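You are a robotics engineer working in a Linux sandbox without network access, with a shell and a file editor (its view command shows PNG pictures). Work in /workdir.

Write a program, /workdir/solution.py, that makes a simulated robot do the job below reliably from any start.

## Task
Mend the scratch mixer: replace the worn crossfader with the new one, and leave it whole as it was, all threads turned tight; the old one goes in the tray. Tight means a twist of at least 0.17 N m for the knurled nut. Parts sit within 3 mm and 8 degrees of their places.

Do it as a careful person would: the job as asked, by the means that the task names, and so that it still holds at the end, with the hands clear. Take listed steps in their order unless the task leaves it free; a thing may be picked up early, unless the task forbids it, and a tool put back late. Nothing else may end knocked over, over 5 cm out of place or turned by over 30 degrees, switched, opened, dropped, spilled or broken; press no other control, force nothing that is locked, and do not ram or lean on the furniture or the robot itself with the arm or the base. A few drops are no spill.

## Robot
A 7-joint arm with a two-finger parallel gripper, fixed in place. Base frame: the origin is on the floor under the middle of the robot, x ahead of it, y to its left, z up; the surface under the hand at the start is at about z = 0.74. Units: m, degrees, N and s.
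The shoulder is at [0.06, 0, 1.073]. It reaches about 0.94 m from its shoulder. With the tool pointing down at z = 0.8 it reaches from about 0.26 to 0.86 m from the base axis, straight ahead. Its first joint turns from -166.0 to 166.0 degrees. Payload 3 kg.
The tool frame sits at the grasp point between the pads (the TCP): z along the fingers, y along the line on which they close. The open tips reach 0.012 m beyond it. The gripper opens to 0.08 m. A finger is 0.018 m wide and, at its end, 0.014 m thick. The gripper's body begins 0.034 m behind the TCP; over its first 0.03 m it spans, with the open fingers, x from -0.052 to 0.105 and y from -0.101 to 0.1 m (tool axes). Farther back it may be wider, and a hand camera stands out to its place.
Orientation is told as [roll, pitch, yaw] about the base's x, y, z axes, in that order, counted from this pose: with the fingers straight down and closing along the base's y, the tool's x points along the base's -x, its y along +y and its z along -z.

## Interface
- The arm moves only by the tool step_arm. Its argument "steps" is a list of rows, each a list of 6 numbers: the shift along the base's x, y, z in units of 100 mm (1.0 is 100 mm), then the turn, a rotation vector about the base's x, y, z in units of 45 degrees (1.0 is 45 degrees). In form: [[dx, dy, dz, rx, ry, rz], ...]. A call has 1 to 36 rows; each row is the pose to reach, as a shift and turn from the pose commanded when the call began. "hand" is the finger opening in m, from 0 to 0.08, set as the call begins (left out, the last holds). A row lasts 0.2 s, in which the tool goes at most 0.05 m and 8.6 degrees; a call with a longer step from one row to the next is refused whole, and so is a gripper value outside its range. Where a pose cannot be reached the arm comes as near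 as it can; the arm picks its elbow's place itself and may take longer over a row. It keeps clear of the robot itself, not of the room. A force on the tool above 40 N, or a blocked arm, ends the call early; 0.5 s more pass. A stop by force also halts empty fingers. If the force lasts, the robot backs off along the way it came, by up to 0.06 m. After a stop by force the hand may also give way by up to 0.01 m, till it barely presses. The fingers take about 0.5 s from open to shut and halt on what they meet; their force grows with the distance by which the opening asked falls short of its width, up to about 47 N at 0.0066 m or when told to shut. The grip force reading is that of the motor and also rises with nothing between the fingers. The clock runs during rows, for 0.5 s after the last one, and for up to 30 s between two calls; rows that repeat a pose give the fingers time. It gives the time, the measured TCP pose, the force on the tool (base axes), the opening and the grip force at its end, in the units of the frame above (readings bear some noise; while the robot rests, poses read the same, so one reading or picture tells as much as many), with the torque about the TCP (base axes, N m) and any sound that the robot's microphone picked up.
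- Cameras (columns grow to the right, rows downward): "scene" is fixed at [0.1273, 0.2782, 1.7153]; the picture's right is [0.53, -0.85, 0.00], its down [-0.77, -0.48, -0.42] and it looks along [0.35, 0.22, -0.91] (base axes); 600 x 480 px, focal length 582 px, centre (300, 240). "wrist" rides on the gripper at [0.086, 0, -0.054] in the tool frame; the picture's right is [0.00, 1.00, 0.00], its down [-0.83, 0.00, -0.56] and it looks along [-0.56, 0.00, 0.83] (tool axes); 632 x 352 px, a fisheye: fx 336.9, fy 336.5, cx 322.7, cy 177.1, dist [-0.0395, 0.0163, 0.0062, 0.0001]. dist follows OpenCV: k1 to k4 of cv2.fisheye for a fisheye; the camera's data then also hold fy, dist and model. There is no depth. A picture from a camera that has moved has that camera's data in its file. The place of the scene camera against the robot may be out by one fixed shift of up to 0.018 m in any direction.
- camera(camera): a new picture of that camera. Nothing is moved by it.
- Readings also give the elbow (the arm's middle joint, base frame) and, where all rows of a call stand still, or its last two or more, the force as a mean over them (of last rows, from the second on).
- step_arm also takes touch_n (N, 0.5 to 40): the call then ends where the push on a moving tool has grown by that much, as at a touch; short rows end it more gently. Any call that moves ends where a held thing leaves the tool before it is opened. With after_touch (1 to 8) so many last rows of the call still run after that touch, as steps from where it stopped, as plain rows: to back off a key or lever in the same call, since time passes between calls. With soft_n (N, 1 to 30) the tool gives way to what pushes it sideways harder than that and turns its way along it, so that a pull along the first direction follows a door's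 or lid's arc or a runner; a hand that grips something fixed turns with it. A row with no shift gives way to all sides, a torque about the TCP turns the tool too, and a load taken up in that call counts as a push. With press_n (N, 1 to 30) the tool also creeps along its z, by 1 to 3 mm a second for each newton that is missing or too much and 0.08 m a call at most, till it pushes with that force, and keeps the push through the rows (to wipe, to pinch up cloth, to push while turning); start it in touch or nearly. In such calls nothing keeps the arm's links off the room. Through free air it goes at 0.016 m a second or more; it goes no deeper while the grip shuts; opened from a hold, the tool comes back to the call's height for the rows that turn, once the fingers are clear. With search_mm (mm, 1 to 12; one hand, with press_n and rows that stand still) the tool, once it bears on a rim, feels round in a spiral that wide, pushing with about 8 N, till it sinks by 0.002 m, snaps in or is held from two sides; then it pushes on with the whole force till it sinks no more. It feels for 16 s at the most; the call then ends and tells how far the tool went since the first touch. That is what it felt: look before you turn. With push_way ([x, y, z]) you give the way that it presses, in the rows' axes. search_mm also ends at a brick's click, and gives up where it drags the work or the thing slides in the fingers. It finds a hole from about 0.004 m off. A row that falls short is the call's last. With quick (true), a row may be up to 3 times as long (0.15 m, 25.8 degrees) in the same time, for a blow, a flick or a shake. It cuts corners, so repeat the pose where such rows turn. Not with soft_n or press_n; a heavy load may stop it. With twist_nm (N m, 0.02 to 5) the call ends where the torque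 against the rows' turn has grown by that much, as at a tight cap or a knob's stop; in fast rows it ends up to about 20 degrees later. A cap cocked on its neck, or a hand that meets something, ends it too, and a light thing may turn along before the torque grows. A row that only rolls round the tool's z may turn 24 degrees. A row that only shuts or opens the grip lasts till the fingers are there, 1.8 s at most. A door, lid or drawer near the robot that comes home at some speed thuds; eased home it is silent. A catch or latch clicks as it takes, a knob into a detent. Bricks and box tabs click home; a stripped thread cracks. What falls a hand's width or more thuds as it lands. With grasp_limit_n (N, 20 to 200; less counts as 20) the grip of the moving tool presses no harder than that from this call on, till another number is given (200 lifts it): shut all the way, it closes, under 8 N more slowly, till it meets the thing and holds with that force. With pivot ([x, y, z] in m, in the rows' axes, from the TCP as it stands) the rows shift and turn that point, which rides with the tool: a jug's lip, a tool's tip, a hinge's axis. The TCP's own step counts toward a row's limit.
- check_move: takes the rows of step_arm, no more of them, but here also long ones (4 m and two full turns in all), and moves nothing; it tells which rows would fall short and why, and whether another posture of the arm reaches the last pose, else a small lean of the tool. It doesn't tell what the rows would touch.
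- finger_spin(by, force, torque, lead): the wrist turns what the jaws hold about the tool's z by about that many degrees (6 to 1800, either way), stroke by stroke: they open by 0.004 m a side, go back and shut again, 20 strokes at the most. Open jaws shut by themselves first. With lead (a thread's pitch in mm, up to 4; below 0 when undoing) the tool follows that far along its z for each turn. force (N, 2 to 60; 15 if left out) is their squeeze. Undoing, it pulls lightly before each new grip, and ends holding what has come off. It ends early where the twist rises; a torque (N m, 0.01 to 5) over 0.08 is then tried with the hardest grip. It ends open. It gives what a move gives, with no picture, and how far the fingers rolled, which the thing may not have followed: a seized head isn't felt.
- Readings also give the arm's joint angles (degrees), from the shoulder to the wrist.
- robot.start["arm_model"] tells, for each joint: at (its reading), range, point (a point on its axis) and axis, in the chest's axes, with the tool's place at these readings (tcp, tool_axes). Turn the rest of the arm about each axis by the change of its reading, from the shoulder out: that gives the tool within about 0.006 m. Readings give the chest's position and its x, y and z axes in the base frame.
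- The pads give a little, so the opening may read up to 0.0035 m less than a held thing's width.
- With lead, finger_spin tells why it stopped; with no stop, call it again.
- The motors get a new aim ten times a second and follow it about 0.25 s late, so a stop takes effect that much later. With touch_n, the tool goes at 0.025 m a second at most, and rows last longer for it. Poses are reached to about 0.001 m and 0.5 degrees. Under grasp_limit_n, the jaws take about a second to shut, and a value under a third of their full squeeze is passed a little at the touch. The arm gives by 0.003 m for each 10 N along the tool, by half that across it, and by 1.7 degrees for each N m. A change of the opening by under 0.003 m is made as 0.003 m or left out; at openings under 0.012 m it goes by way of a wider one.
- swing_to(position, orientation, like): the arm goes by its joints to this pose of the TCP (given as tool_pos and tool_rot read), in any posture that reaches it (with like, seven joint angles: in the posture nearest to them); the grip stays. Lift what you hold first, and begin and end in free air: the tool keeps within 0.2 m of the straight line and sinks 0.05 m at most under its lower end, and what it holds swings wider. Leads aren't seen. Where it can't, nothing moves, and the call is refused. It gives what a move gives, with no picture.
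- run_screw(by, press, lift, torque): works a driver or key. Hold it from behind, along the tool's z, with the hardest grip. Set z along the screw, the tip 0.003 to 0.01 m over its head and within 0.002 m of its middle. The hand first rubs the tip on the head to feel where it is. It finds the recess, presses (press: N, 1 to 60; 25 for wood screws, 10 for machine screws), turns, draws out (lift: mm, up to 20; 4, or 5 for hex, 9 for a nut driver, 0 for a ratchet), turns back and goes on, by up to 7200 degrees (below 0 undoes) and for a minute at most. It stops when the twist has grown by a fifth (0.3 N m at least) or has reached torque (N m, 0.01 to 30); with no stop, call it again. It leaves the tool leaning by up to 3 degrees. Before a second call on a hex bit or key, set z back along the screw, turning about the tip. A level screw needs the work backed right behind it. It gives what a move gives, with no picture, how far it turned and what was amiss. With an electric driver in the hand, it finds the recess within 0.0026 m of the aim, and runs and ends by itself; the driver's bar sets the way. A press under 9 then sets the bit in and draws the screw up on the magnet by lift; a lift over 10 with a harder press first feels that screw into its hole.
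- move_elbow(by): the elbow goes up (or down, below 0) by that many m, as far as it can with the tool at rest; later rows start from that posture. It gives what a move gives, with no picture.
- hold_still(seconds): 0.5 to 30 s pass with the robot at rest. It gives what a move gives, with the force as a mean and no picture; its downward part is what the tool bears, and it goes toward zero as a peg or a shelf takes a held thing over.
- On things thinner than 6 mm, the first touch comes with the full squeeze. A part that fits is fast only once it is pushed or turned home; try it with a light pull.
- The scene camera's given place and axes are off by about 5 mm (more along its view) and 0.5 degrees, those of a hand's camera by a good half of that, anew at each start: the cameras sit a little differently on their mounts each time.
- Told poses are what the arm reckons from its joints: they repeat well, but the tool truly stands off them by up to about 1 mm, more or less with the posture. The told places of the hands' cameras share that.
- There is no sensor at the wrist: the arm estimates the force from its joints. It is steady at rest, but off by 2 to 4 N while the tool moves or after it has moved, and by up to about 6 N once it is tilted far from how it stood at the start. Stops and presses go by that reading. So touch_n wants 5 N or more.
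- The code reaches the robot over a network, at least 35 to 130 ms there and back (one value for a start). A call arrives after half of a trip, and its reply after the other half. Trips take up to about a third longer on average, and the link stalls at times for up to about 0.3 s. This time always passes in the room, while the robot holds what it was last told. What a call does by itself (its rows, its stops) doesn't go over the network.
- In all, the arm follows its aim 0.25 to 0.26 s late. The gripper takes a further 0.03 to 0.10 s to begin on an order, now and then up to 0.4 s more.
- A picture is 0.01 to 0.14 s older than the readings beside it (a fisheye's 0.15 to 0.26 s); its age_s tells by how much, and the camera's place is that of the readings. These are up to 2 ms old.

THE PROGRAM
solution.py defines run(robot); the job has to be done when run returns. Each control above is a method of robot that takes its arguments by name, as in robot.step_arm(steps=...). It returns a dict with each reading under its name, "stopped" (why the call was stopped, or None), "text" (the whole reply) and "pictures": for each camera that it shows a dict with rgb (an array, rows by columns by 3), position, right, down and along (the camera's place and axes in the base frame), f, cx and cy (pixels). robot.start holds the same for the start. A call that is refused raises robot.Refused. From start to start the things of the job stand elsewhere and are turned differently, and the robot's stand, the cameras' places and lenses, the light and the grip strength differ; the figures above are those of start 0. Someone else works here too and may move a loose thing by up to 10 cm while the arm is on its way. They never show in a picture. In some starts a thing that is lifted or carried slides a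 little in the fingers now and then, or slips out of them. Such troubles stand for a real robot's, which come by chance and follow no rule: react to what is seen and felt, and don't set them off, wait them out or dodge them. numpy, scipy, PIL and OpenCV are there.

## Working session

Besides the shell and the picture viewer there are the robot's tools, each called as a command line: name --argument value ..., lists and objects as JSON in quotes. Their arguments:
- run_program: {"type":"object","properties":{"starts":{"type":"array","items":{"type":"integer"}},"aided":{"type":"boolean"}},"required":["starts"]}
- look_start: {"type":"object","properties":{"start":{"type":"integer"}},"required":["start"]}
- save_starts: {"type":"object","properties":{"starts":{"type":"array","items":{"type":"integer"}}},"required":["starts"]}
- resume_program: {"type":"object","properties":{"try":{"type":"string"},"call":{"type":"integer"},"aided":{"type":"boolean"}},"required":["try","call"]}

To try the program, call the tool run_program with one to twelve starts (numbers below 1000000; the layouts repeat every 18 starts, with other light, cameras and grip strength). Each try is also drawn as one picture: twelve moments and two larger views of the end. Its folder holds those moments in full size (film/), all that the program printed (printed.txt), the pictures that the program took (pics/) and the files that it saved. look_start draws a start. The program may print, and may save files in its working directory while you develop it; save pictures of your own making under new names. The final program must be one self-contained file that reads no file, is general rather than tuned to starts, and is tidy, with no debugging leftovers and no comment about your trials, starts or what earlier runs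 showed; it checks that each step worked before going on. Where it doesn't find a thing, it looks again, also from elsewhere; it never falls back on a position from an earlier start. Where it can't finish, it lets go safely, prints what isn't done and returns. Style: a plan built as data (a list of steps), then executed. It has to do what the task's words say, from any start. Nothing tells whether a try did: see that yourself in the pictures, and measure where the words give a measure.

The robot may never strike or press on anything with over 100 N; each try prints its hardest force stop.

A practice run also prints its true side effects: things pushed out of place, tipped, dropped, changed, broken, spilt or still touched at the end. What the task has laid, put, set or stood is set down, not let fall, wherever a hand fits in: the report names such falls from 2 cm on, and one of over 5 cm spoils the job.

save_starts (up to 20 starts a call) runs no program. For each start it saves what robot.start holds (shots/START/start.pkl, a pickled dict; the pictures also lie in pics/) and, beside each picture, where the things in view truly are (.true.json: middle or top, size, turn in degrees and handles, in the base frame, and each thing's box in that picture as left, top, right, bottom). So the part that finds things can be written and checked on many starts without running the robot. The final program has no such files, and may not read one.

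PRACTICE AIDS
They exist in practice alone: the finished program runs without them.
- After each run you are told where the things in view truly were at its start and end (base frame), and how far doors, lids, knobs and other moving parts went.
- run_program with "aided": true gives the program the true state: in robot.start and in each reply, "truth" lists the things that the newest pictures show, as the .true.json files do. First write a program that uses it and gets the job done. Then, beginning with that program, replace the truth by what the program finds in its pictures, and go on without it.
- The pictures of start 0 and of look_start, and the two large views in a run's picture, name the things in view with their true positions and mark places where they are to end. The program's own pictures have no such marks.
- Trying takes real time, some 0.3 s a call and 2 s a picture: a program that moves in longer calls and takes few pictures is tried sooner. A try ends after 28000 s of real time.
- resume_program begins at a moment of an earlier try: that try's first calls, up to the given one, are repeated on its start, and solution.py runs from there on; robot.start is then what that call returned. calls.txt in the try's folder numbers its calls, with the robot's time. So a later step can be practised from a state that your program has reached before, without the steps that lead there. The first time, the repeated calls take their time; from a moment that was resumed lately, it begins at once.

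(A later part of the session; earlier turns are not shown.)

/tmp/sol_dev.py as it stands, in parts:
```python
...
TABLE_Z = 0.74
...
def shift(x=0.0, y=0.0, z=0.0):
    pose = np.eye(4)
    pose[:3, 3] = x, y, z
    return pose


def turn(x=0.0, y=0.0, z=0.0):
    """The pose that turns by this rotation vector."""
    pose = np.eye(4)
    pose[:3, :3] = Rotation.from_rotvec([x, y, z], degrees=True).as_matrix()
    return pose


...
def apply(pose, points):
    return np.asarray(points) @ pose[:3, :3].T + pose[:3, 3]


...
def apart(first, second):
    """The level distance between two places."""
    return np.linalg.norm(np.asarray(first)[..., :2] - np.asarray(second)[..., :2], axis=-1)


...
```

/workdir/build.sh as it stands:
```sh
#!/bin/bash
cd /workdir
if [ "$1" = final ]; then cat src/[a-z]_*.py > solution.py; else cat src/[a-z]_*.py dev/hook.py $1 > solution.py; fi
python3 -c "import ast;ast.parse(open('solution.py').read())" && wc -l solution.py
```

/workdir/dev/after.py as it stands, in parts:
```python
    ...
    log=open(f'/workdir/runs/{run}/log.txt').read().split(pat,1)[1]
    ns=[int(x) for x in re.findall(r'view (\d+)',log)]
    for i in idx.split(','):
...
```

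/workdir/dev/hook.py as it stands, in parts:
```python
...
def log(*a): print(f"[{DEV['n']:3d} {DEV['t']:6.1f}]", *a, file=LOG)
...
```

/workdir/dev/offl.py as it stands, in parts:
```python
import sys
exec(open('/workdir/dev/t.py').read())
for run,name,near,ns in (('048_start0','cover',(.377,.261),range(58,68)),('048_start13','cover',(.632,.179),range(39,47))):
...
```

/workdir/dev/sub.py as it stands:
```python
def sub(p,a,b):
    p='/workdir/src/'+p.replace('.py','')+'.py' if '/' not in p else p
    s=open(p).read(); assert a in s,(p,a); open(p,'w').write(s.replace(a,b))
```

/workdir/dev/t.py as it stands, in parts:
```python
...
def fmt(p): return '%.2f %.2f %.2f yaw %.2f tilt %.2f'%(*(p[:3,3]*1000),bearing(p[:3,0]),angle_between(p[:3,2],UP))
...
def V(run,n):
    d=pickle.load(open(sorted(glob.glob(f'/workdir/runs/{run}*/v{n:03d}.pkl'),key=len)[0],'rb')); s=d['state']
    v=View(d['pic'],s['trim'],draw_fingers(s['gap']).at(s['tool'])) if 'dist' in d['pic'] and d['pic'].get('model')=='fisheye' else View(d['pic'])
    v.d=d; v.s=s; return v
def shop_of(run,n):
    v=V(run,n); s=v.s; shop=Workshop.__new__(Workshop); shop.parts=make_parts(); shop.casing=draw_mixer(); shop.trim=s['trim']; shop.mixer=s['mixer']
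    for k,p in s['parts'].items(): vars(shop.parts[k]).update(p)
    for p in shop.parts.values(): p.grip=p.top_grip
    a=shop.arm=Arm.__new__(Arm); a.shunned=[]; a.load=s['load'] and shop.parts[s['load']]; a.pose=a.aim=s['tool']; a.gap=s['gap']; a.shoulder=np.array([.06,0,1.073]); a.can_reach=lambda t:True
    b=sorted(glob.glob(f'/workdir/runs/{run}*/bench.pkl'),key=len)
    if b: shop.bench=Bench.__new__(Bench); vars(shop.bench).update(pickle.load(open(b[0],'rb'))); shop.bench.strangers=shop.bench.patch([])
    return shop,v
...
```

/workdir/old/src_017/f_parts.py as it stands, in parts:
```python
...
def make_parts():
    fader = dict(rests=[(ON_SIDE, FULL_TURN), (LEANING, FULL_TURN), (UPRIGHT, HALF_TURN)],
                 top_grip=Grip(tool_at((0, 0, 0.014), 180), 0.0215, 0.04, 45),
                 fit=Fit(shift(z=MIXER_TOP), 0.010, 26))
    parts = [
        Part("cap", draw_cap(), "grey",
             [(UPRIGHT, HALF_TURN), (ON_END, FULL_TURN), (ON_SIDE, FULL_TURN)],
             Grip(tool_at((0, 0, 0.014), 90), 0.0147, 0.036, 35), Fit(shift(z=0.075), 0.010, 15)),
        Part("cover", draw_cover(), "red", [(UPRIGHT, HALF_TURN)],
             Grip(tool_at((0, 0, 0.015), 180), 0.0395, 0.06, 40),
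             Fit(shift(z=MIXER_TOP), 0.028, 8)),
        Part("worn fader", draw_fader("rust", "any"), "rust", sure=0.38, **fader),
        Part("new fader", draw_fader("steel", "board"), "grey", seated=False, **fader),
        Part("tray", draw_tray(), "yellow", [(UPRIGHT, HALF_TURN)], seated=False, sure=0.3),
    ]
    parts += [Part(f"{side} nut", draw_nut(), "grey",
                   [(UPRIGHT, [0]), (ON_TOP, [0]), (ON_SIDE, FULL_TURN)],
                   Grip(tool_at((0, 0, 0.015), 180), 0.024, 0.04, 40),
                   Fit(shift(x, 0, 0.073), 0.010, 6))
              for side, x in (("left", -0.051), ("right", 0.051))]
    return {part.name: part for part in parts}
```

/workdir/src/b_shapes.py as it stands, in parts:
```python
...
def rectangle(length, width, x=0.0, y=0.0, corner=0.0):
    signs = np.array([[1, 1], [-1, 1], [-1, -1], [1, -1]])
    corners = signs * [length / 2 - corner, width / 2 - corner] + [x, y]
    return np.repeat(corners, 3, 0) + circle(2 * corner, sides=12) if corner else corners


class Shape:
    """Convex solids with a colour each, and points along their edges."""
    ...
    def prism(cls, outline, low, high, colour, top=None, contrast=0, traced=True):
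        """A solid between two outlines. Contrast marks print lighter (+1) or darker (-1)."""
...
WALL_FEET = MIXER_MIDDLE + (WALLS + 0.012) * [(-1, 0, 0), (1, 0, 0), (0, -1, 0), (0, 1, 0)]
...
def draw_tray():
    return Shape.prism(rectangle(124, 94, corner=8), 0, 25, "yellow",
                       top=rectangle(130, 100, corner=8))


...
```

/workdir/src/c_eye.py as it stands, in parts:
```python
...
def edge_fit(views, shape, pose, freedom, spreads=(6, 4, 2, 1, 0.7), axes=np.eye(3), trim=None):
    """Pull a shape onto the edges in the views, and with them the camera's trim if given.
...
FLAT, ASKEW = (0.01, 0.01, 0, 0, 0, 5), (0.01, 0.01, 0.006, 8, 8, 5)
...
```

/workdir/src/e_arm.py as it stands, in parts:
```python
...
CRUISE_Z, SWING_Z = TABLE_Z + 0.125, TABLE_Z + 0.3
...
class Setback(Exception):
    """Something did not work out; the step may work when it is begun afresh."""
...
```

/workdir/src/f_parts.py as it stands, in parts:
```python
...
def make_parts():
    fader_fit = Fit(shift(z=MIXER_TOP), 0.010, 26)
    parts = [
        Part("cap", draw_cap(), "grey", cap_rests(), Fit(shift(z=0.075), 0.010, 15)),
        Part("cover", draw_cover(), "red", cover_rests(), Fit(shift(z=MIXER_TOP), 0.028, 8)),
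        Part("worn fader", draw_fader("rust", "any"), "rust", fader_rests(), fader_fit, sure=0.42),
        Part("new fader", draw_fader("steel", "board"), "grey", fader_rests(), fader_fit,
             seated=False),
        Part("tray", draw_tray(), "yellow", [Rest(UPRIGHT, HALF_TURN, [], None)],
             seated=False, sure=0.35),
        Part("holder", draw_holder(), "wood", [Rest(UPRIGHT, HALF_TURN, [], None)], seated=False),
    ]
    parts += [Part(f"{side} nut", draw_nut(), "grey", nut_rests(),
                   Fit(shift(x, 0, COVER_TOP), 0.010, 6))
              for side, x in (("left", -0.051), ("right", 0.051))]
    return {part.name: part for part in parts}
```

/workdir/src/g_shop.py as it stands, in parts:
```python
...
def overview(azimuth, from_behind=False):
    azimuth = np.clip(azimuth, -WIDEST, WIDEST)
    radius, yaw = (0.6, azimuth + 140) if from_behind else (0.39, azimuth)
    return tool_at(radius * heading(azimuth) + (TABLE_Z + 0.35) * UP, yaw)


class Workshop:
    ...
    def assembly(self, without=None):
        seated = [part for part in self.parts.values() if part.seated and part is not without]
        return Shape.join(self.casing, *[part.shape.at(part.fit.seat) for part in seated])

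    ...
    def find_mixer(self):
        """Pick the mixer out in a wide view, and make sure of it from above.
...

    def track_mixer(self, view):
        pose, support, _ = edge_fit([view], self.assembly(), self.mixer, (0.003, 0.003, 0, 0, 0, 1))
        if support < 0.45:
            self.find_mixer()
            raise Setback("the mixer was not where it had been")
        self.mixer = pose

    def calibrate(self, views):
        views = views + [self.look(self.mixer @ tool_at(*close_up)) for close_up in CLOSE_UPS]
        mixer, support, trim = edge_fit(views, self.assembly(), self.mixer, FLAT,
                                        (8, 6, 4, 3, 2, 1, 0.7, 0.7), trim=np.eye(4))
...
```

View /tmp/a.png

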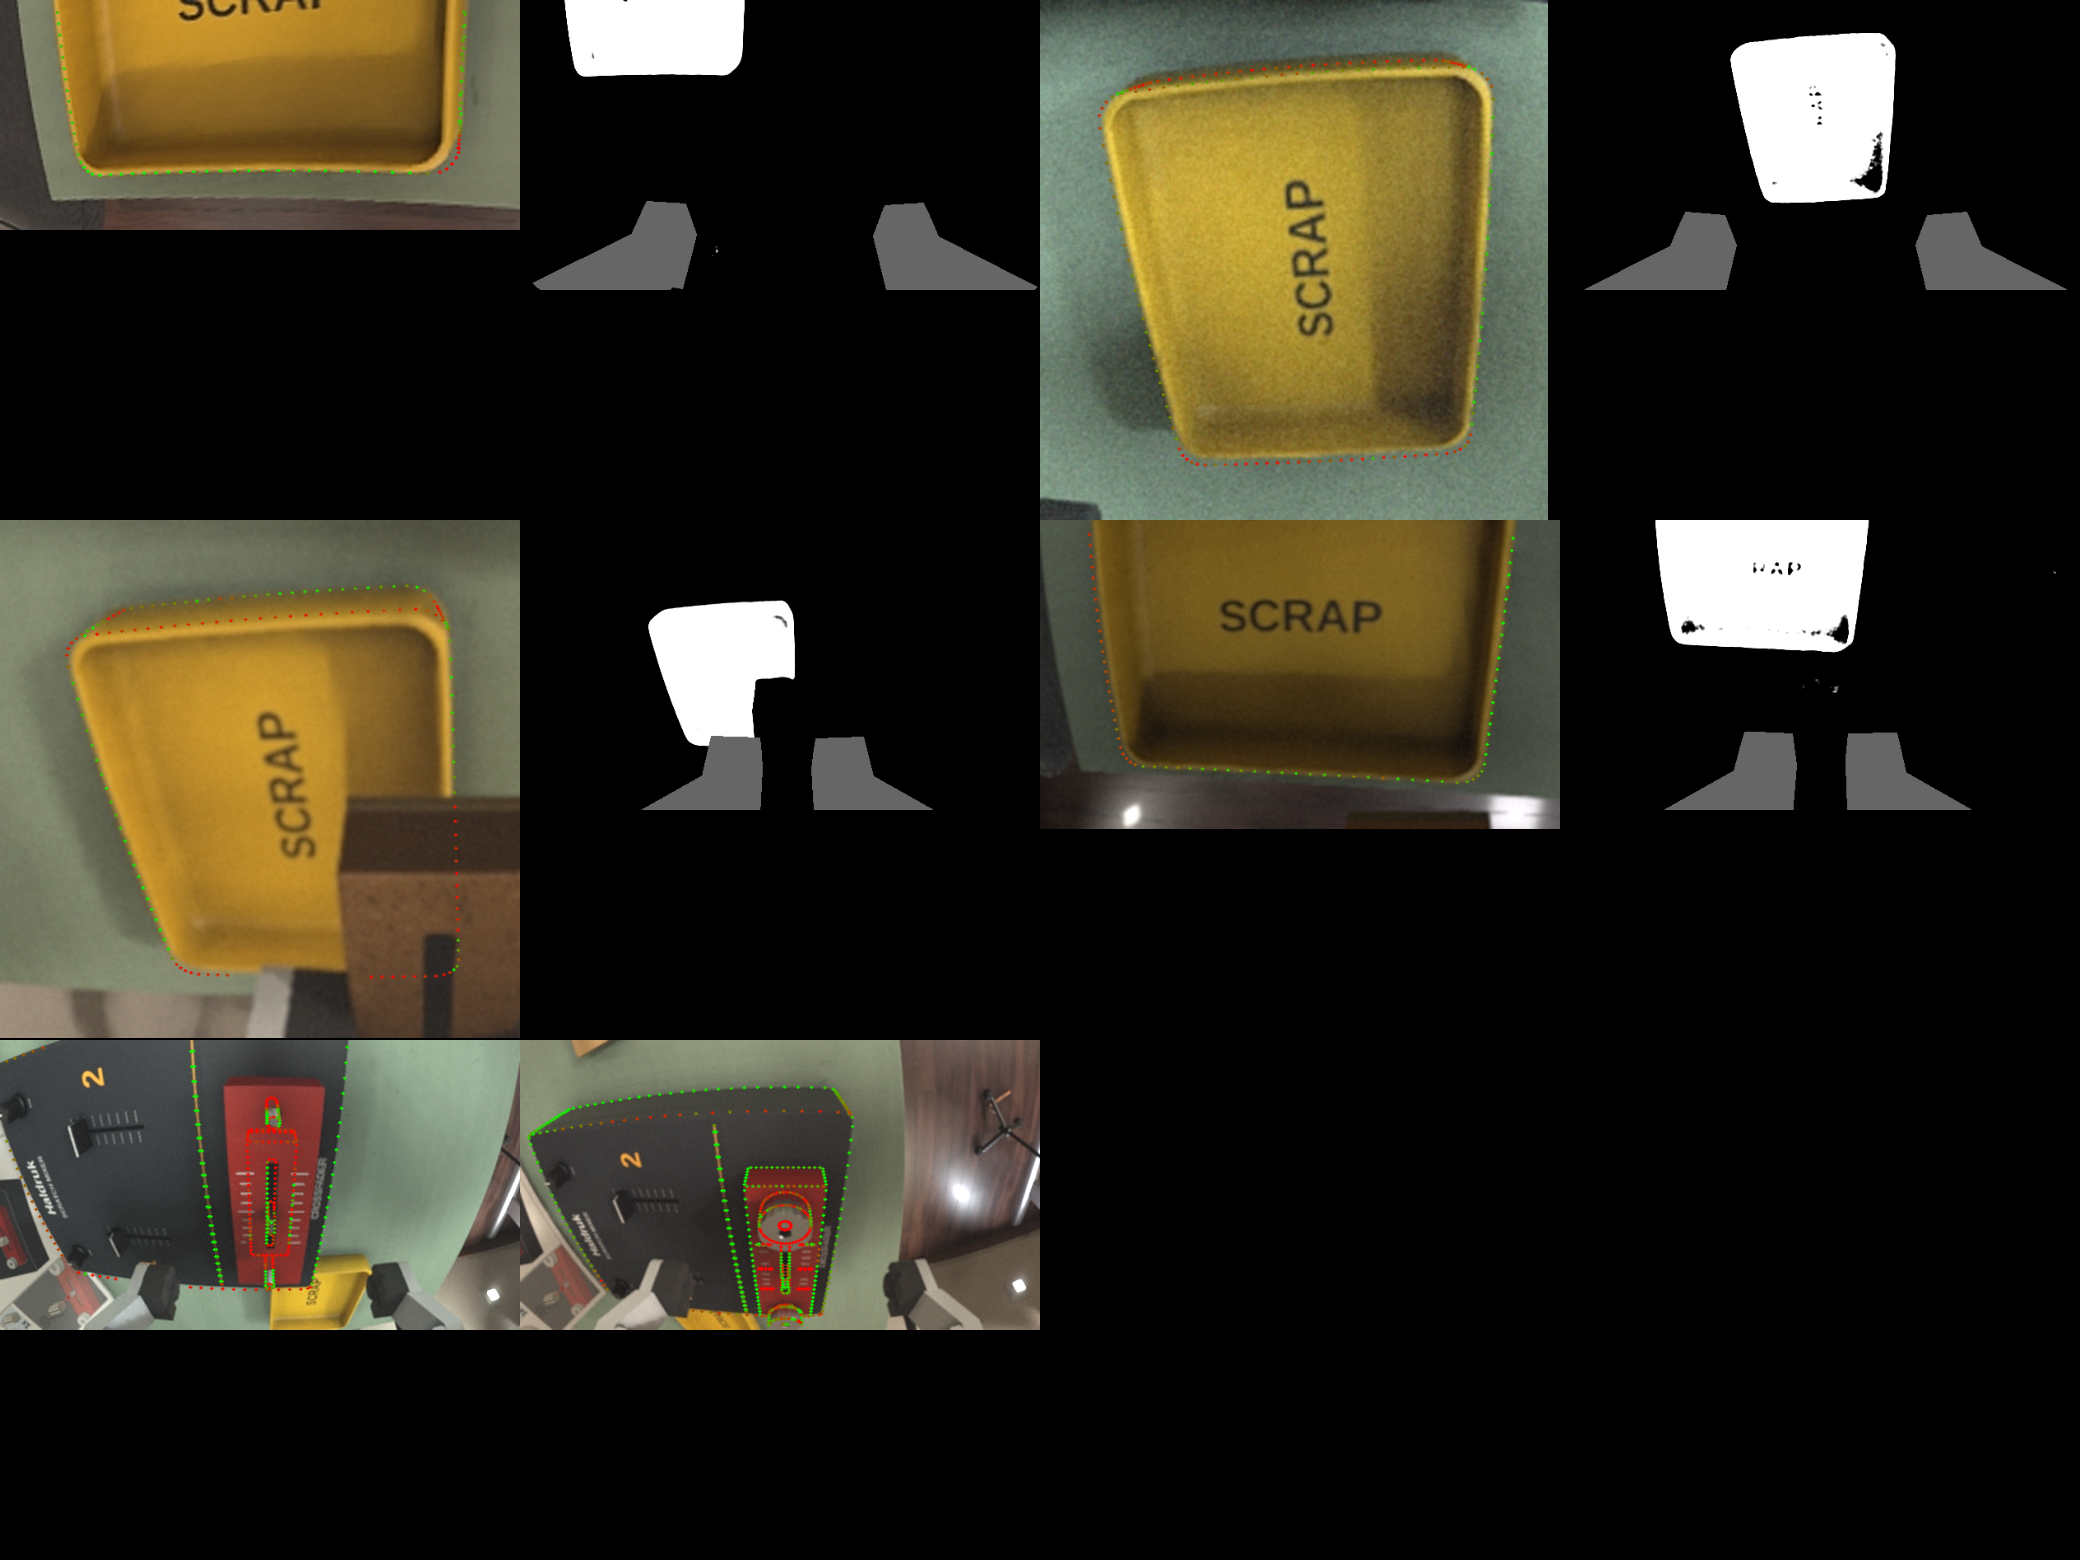

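```bash
cd /workdir; cat > /tmp/f.py <<'E'
exec(open('/workdir/dev/t.py').read())
import re,os
S=[]
for f in sorted(glob.glob('runs/06[348]*/log.txt')):
    view=0
    for l in open(f):
        m=re.search(r'view (\d+)',l)
        if m: view=int(m[1])
        m=re.search(r'shows tray True .*\(([-\d.]+) ([-\d.]+) [\d.]+ yaw ([-\d.]+)',l)
        if m:
            S.append((V(f.split('/')[1],view),shift(float(m[1])/1000,float(m[2])/1000,TABLE_Z)@turn(z=float(m[3])))); break
S=S[::2]; print(len(S))
def val(x):
    sh=Shape.prism(rectangle(x[0],x[1],corner=x[5]),0,x[4],'yellow',top=rectangle(x[2],x[3],corner=x[6]))
    s=[edge_fit([v],sh,p,FLAT)[1] for v,p in S]; return np.mean(s),min(s)
x=np.array([124,94,130,100,25,8,8.]); best=val(x); print(best)
for it in range(3):
    for d in ([0,0,1,0,0,0,0],[0,0,0,1,0,0,0],[0,0,0,0,1,0,0],[2,0,0,0,0,0,0],[0,2,0,0,0,0,0],[0,0,0,0,0,2,0],[0,0,0,0,0,0,2]):
        for sg in (-1,1):
            moved=False
            while True:
                y=x+sg*np.array(d); b=val(y)
                if b[0]>best[0]+0.002: x,best,moved=y,b,True
                else: break
            if moved: break
    print(x,best)
for run,n in ('064_start128',42),('064_start122',43),('064_start123',20),('064_start121',20),('063_start118',30):
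    shop,v=shop_of(run,n)
    print([round(edge_fit([v],shop.assembly(),shop.mixer@shift(*d)@turn(z=a),(0.003,0.003,0,0,0,1))[1],2) for d,a in (((0,0),0),((.005,0),0),((.015,0),0),((0,.015),0),((.03,.03),0),((0,0),10),((-.05,0),0))])
E
time python3 /tmp/f.py
```

```text
15
(np.float64(0.6108222856921816), 0.4817527610007997)
[124.  94. 129.  99.  25.   8.   8.] (np.float64(0.6368860472499361), 0.5299702489647163)
[124.  94. 129.  99.  25.   8.   8.] (np.float64(0.6368860472499361), 0.5299702489647163)
[124.  94. 129.  99.  25.   8.   8.] (np.float64(0.6368860472499361), 0.5299702489647163)
[0.47, 0.46, 0.39, 0.13, 0.24, 0.17, 0.32]
[0.49, 0.43, 0.42, 0.19, 0.27, 0.18, 0.33]
[0.55, 0.55, 0.35, 0.21, 0.14, 0.19, 0.32]
[0.67, 0.67, 0.43, 0.28, 0.24, 0.28, 0.4]
[0.71, 0.72, 0.71, 0.52, 0.19, 0.16, 0.46]
real	0m12.666s
user	0m13.754s
sys	0m0.143s
```

```bash
cd /workdir; cat > /tmp/e.py <<'E'
exec(open('dev/sub.py').read())
sub('b_shapes','top=rectangle(130, 100, corner=8)','top=rectangle(129, 99, corner=8)')
sub('f_parts','seated=False, sure=0.35)','seated=False, sure=0.3)')
sub('g_shop','''    def track_mixer(self, view):
        pose, support, _ = edge_fit([view], self.assembly(), self.mixer, (0.003, 0.003, 0, 0, 0, 1))
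        if support < 0.45:
            self.find_mixer()
            raise Setback("the mixer was not where it had been")
        self.mixer = pose
''','''    def track_mixer(self, view):
        """Note where the mixer stands now. If it fits badly, it has moved or has a part on it."""
        pose, support, _ = edge_fit([view], self.assembly(), self.mixer, (0.003, 0.003, 0, 0, 0, 1))
        if support < 0.45:
            pose = self.mixer
            self.find_mixer()
            if apart(apply(pose, WALL_FEET), apply(self.mixer, WALL_FEET)).max() > 0.005:
                raise Setback("the mixer was not where it had been")
        self.mixer = pose
''')
E
python3 /tmp/e.py; grep -n "WALL_FEET\|^WALLS\|MIXER_MIDDLE" src/b_shapes.py
python3 - <<'E'
s=open('/workdir/dev/wall.py').read()
if 'ATTEMPTS' not in s: s+='\nATTEMPTS = 8\n'
open('/workdir/dev/wall.py','w').write(s)
E
cat > /tmp/f.py <<'E'
exec(open('/workdir/dev/t.py').read())
shop,v=shop_of('068_start136',1); shop.ahead=35; shop.arm.picture=lambda c:v.d['pic']; shop.arm.cruise=CRUISE_Z
shop.look=lambda tool=None,**k: V('068_start136',2)
shop.find_mixer(); print(fmt(shop.mixer))
shop.track_mixer(V('068_start136',3)); print(fmt(shop.mixer))
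print(fmt(overview(120)),fmt(overview(-100,True)))
E
python3 /tmp/f.py; python3 /tmp/smoke.py | tail -3; ./build.sh dev/wall.py
```

```text
94:MIXER_MIDDLE, WALLS = np.array([0, 0.076, 0]), np.array([0.095, 0.11, MIXER_TOP - 0.004])
95:WALL_FEET = MIXER_MIDDLE + (WALLS + 0.012) * [(-1, 0, 0), (1, 0, 0), (0, -1, 0), (0, 1, 0)]
675.58 -68.23 740.00 yaw -134.61 tilt 0.00
682.15 -71.62 740.00 yaw -132.90 tilt 0.00
100.94 376.71 1090.00 yaw -105.00 tilt 180.00 155.29 -579.56 1090.00 yaw -115.00 tilt 180.00
0.03153681755065918
535.93 190.83 740.00 yaw -15.00 tilt 0.00 1.0551998615264893
643.95 553.79 758.53 yaw -134.92 tilt 12.00
1918 solution.py
```

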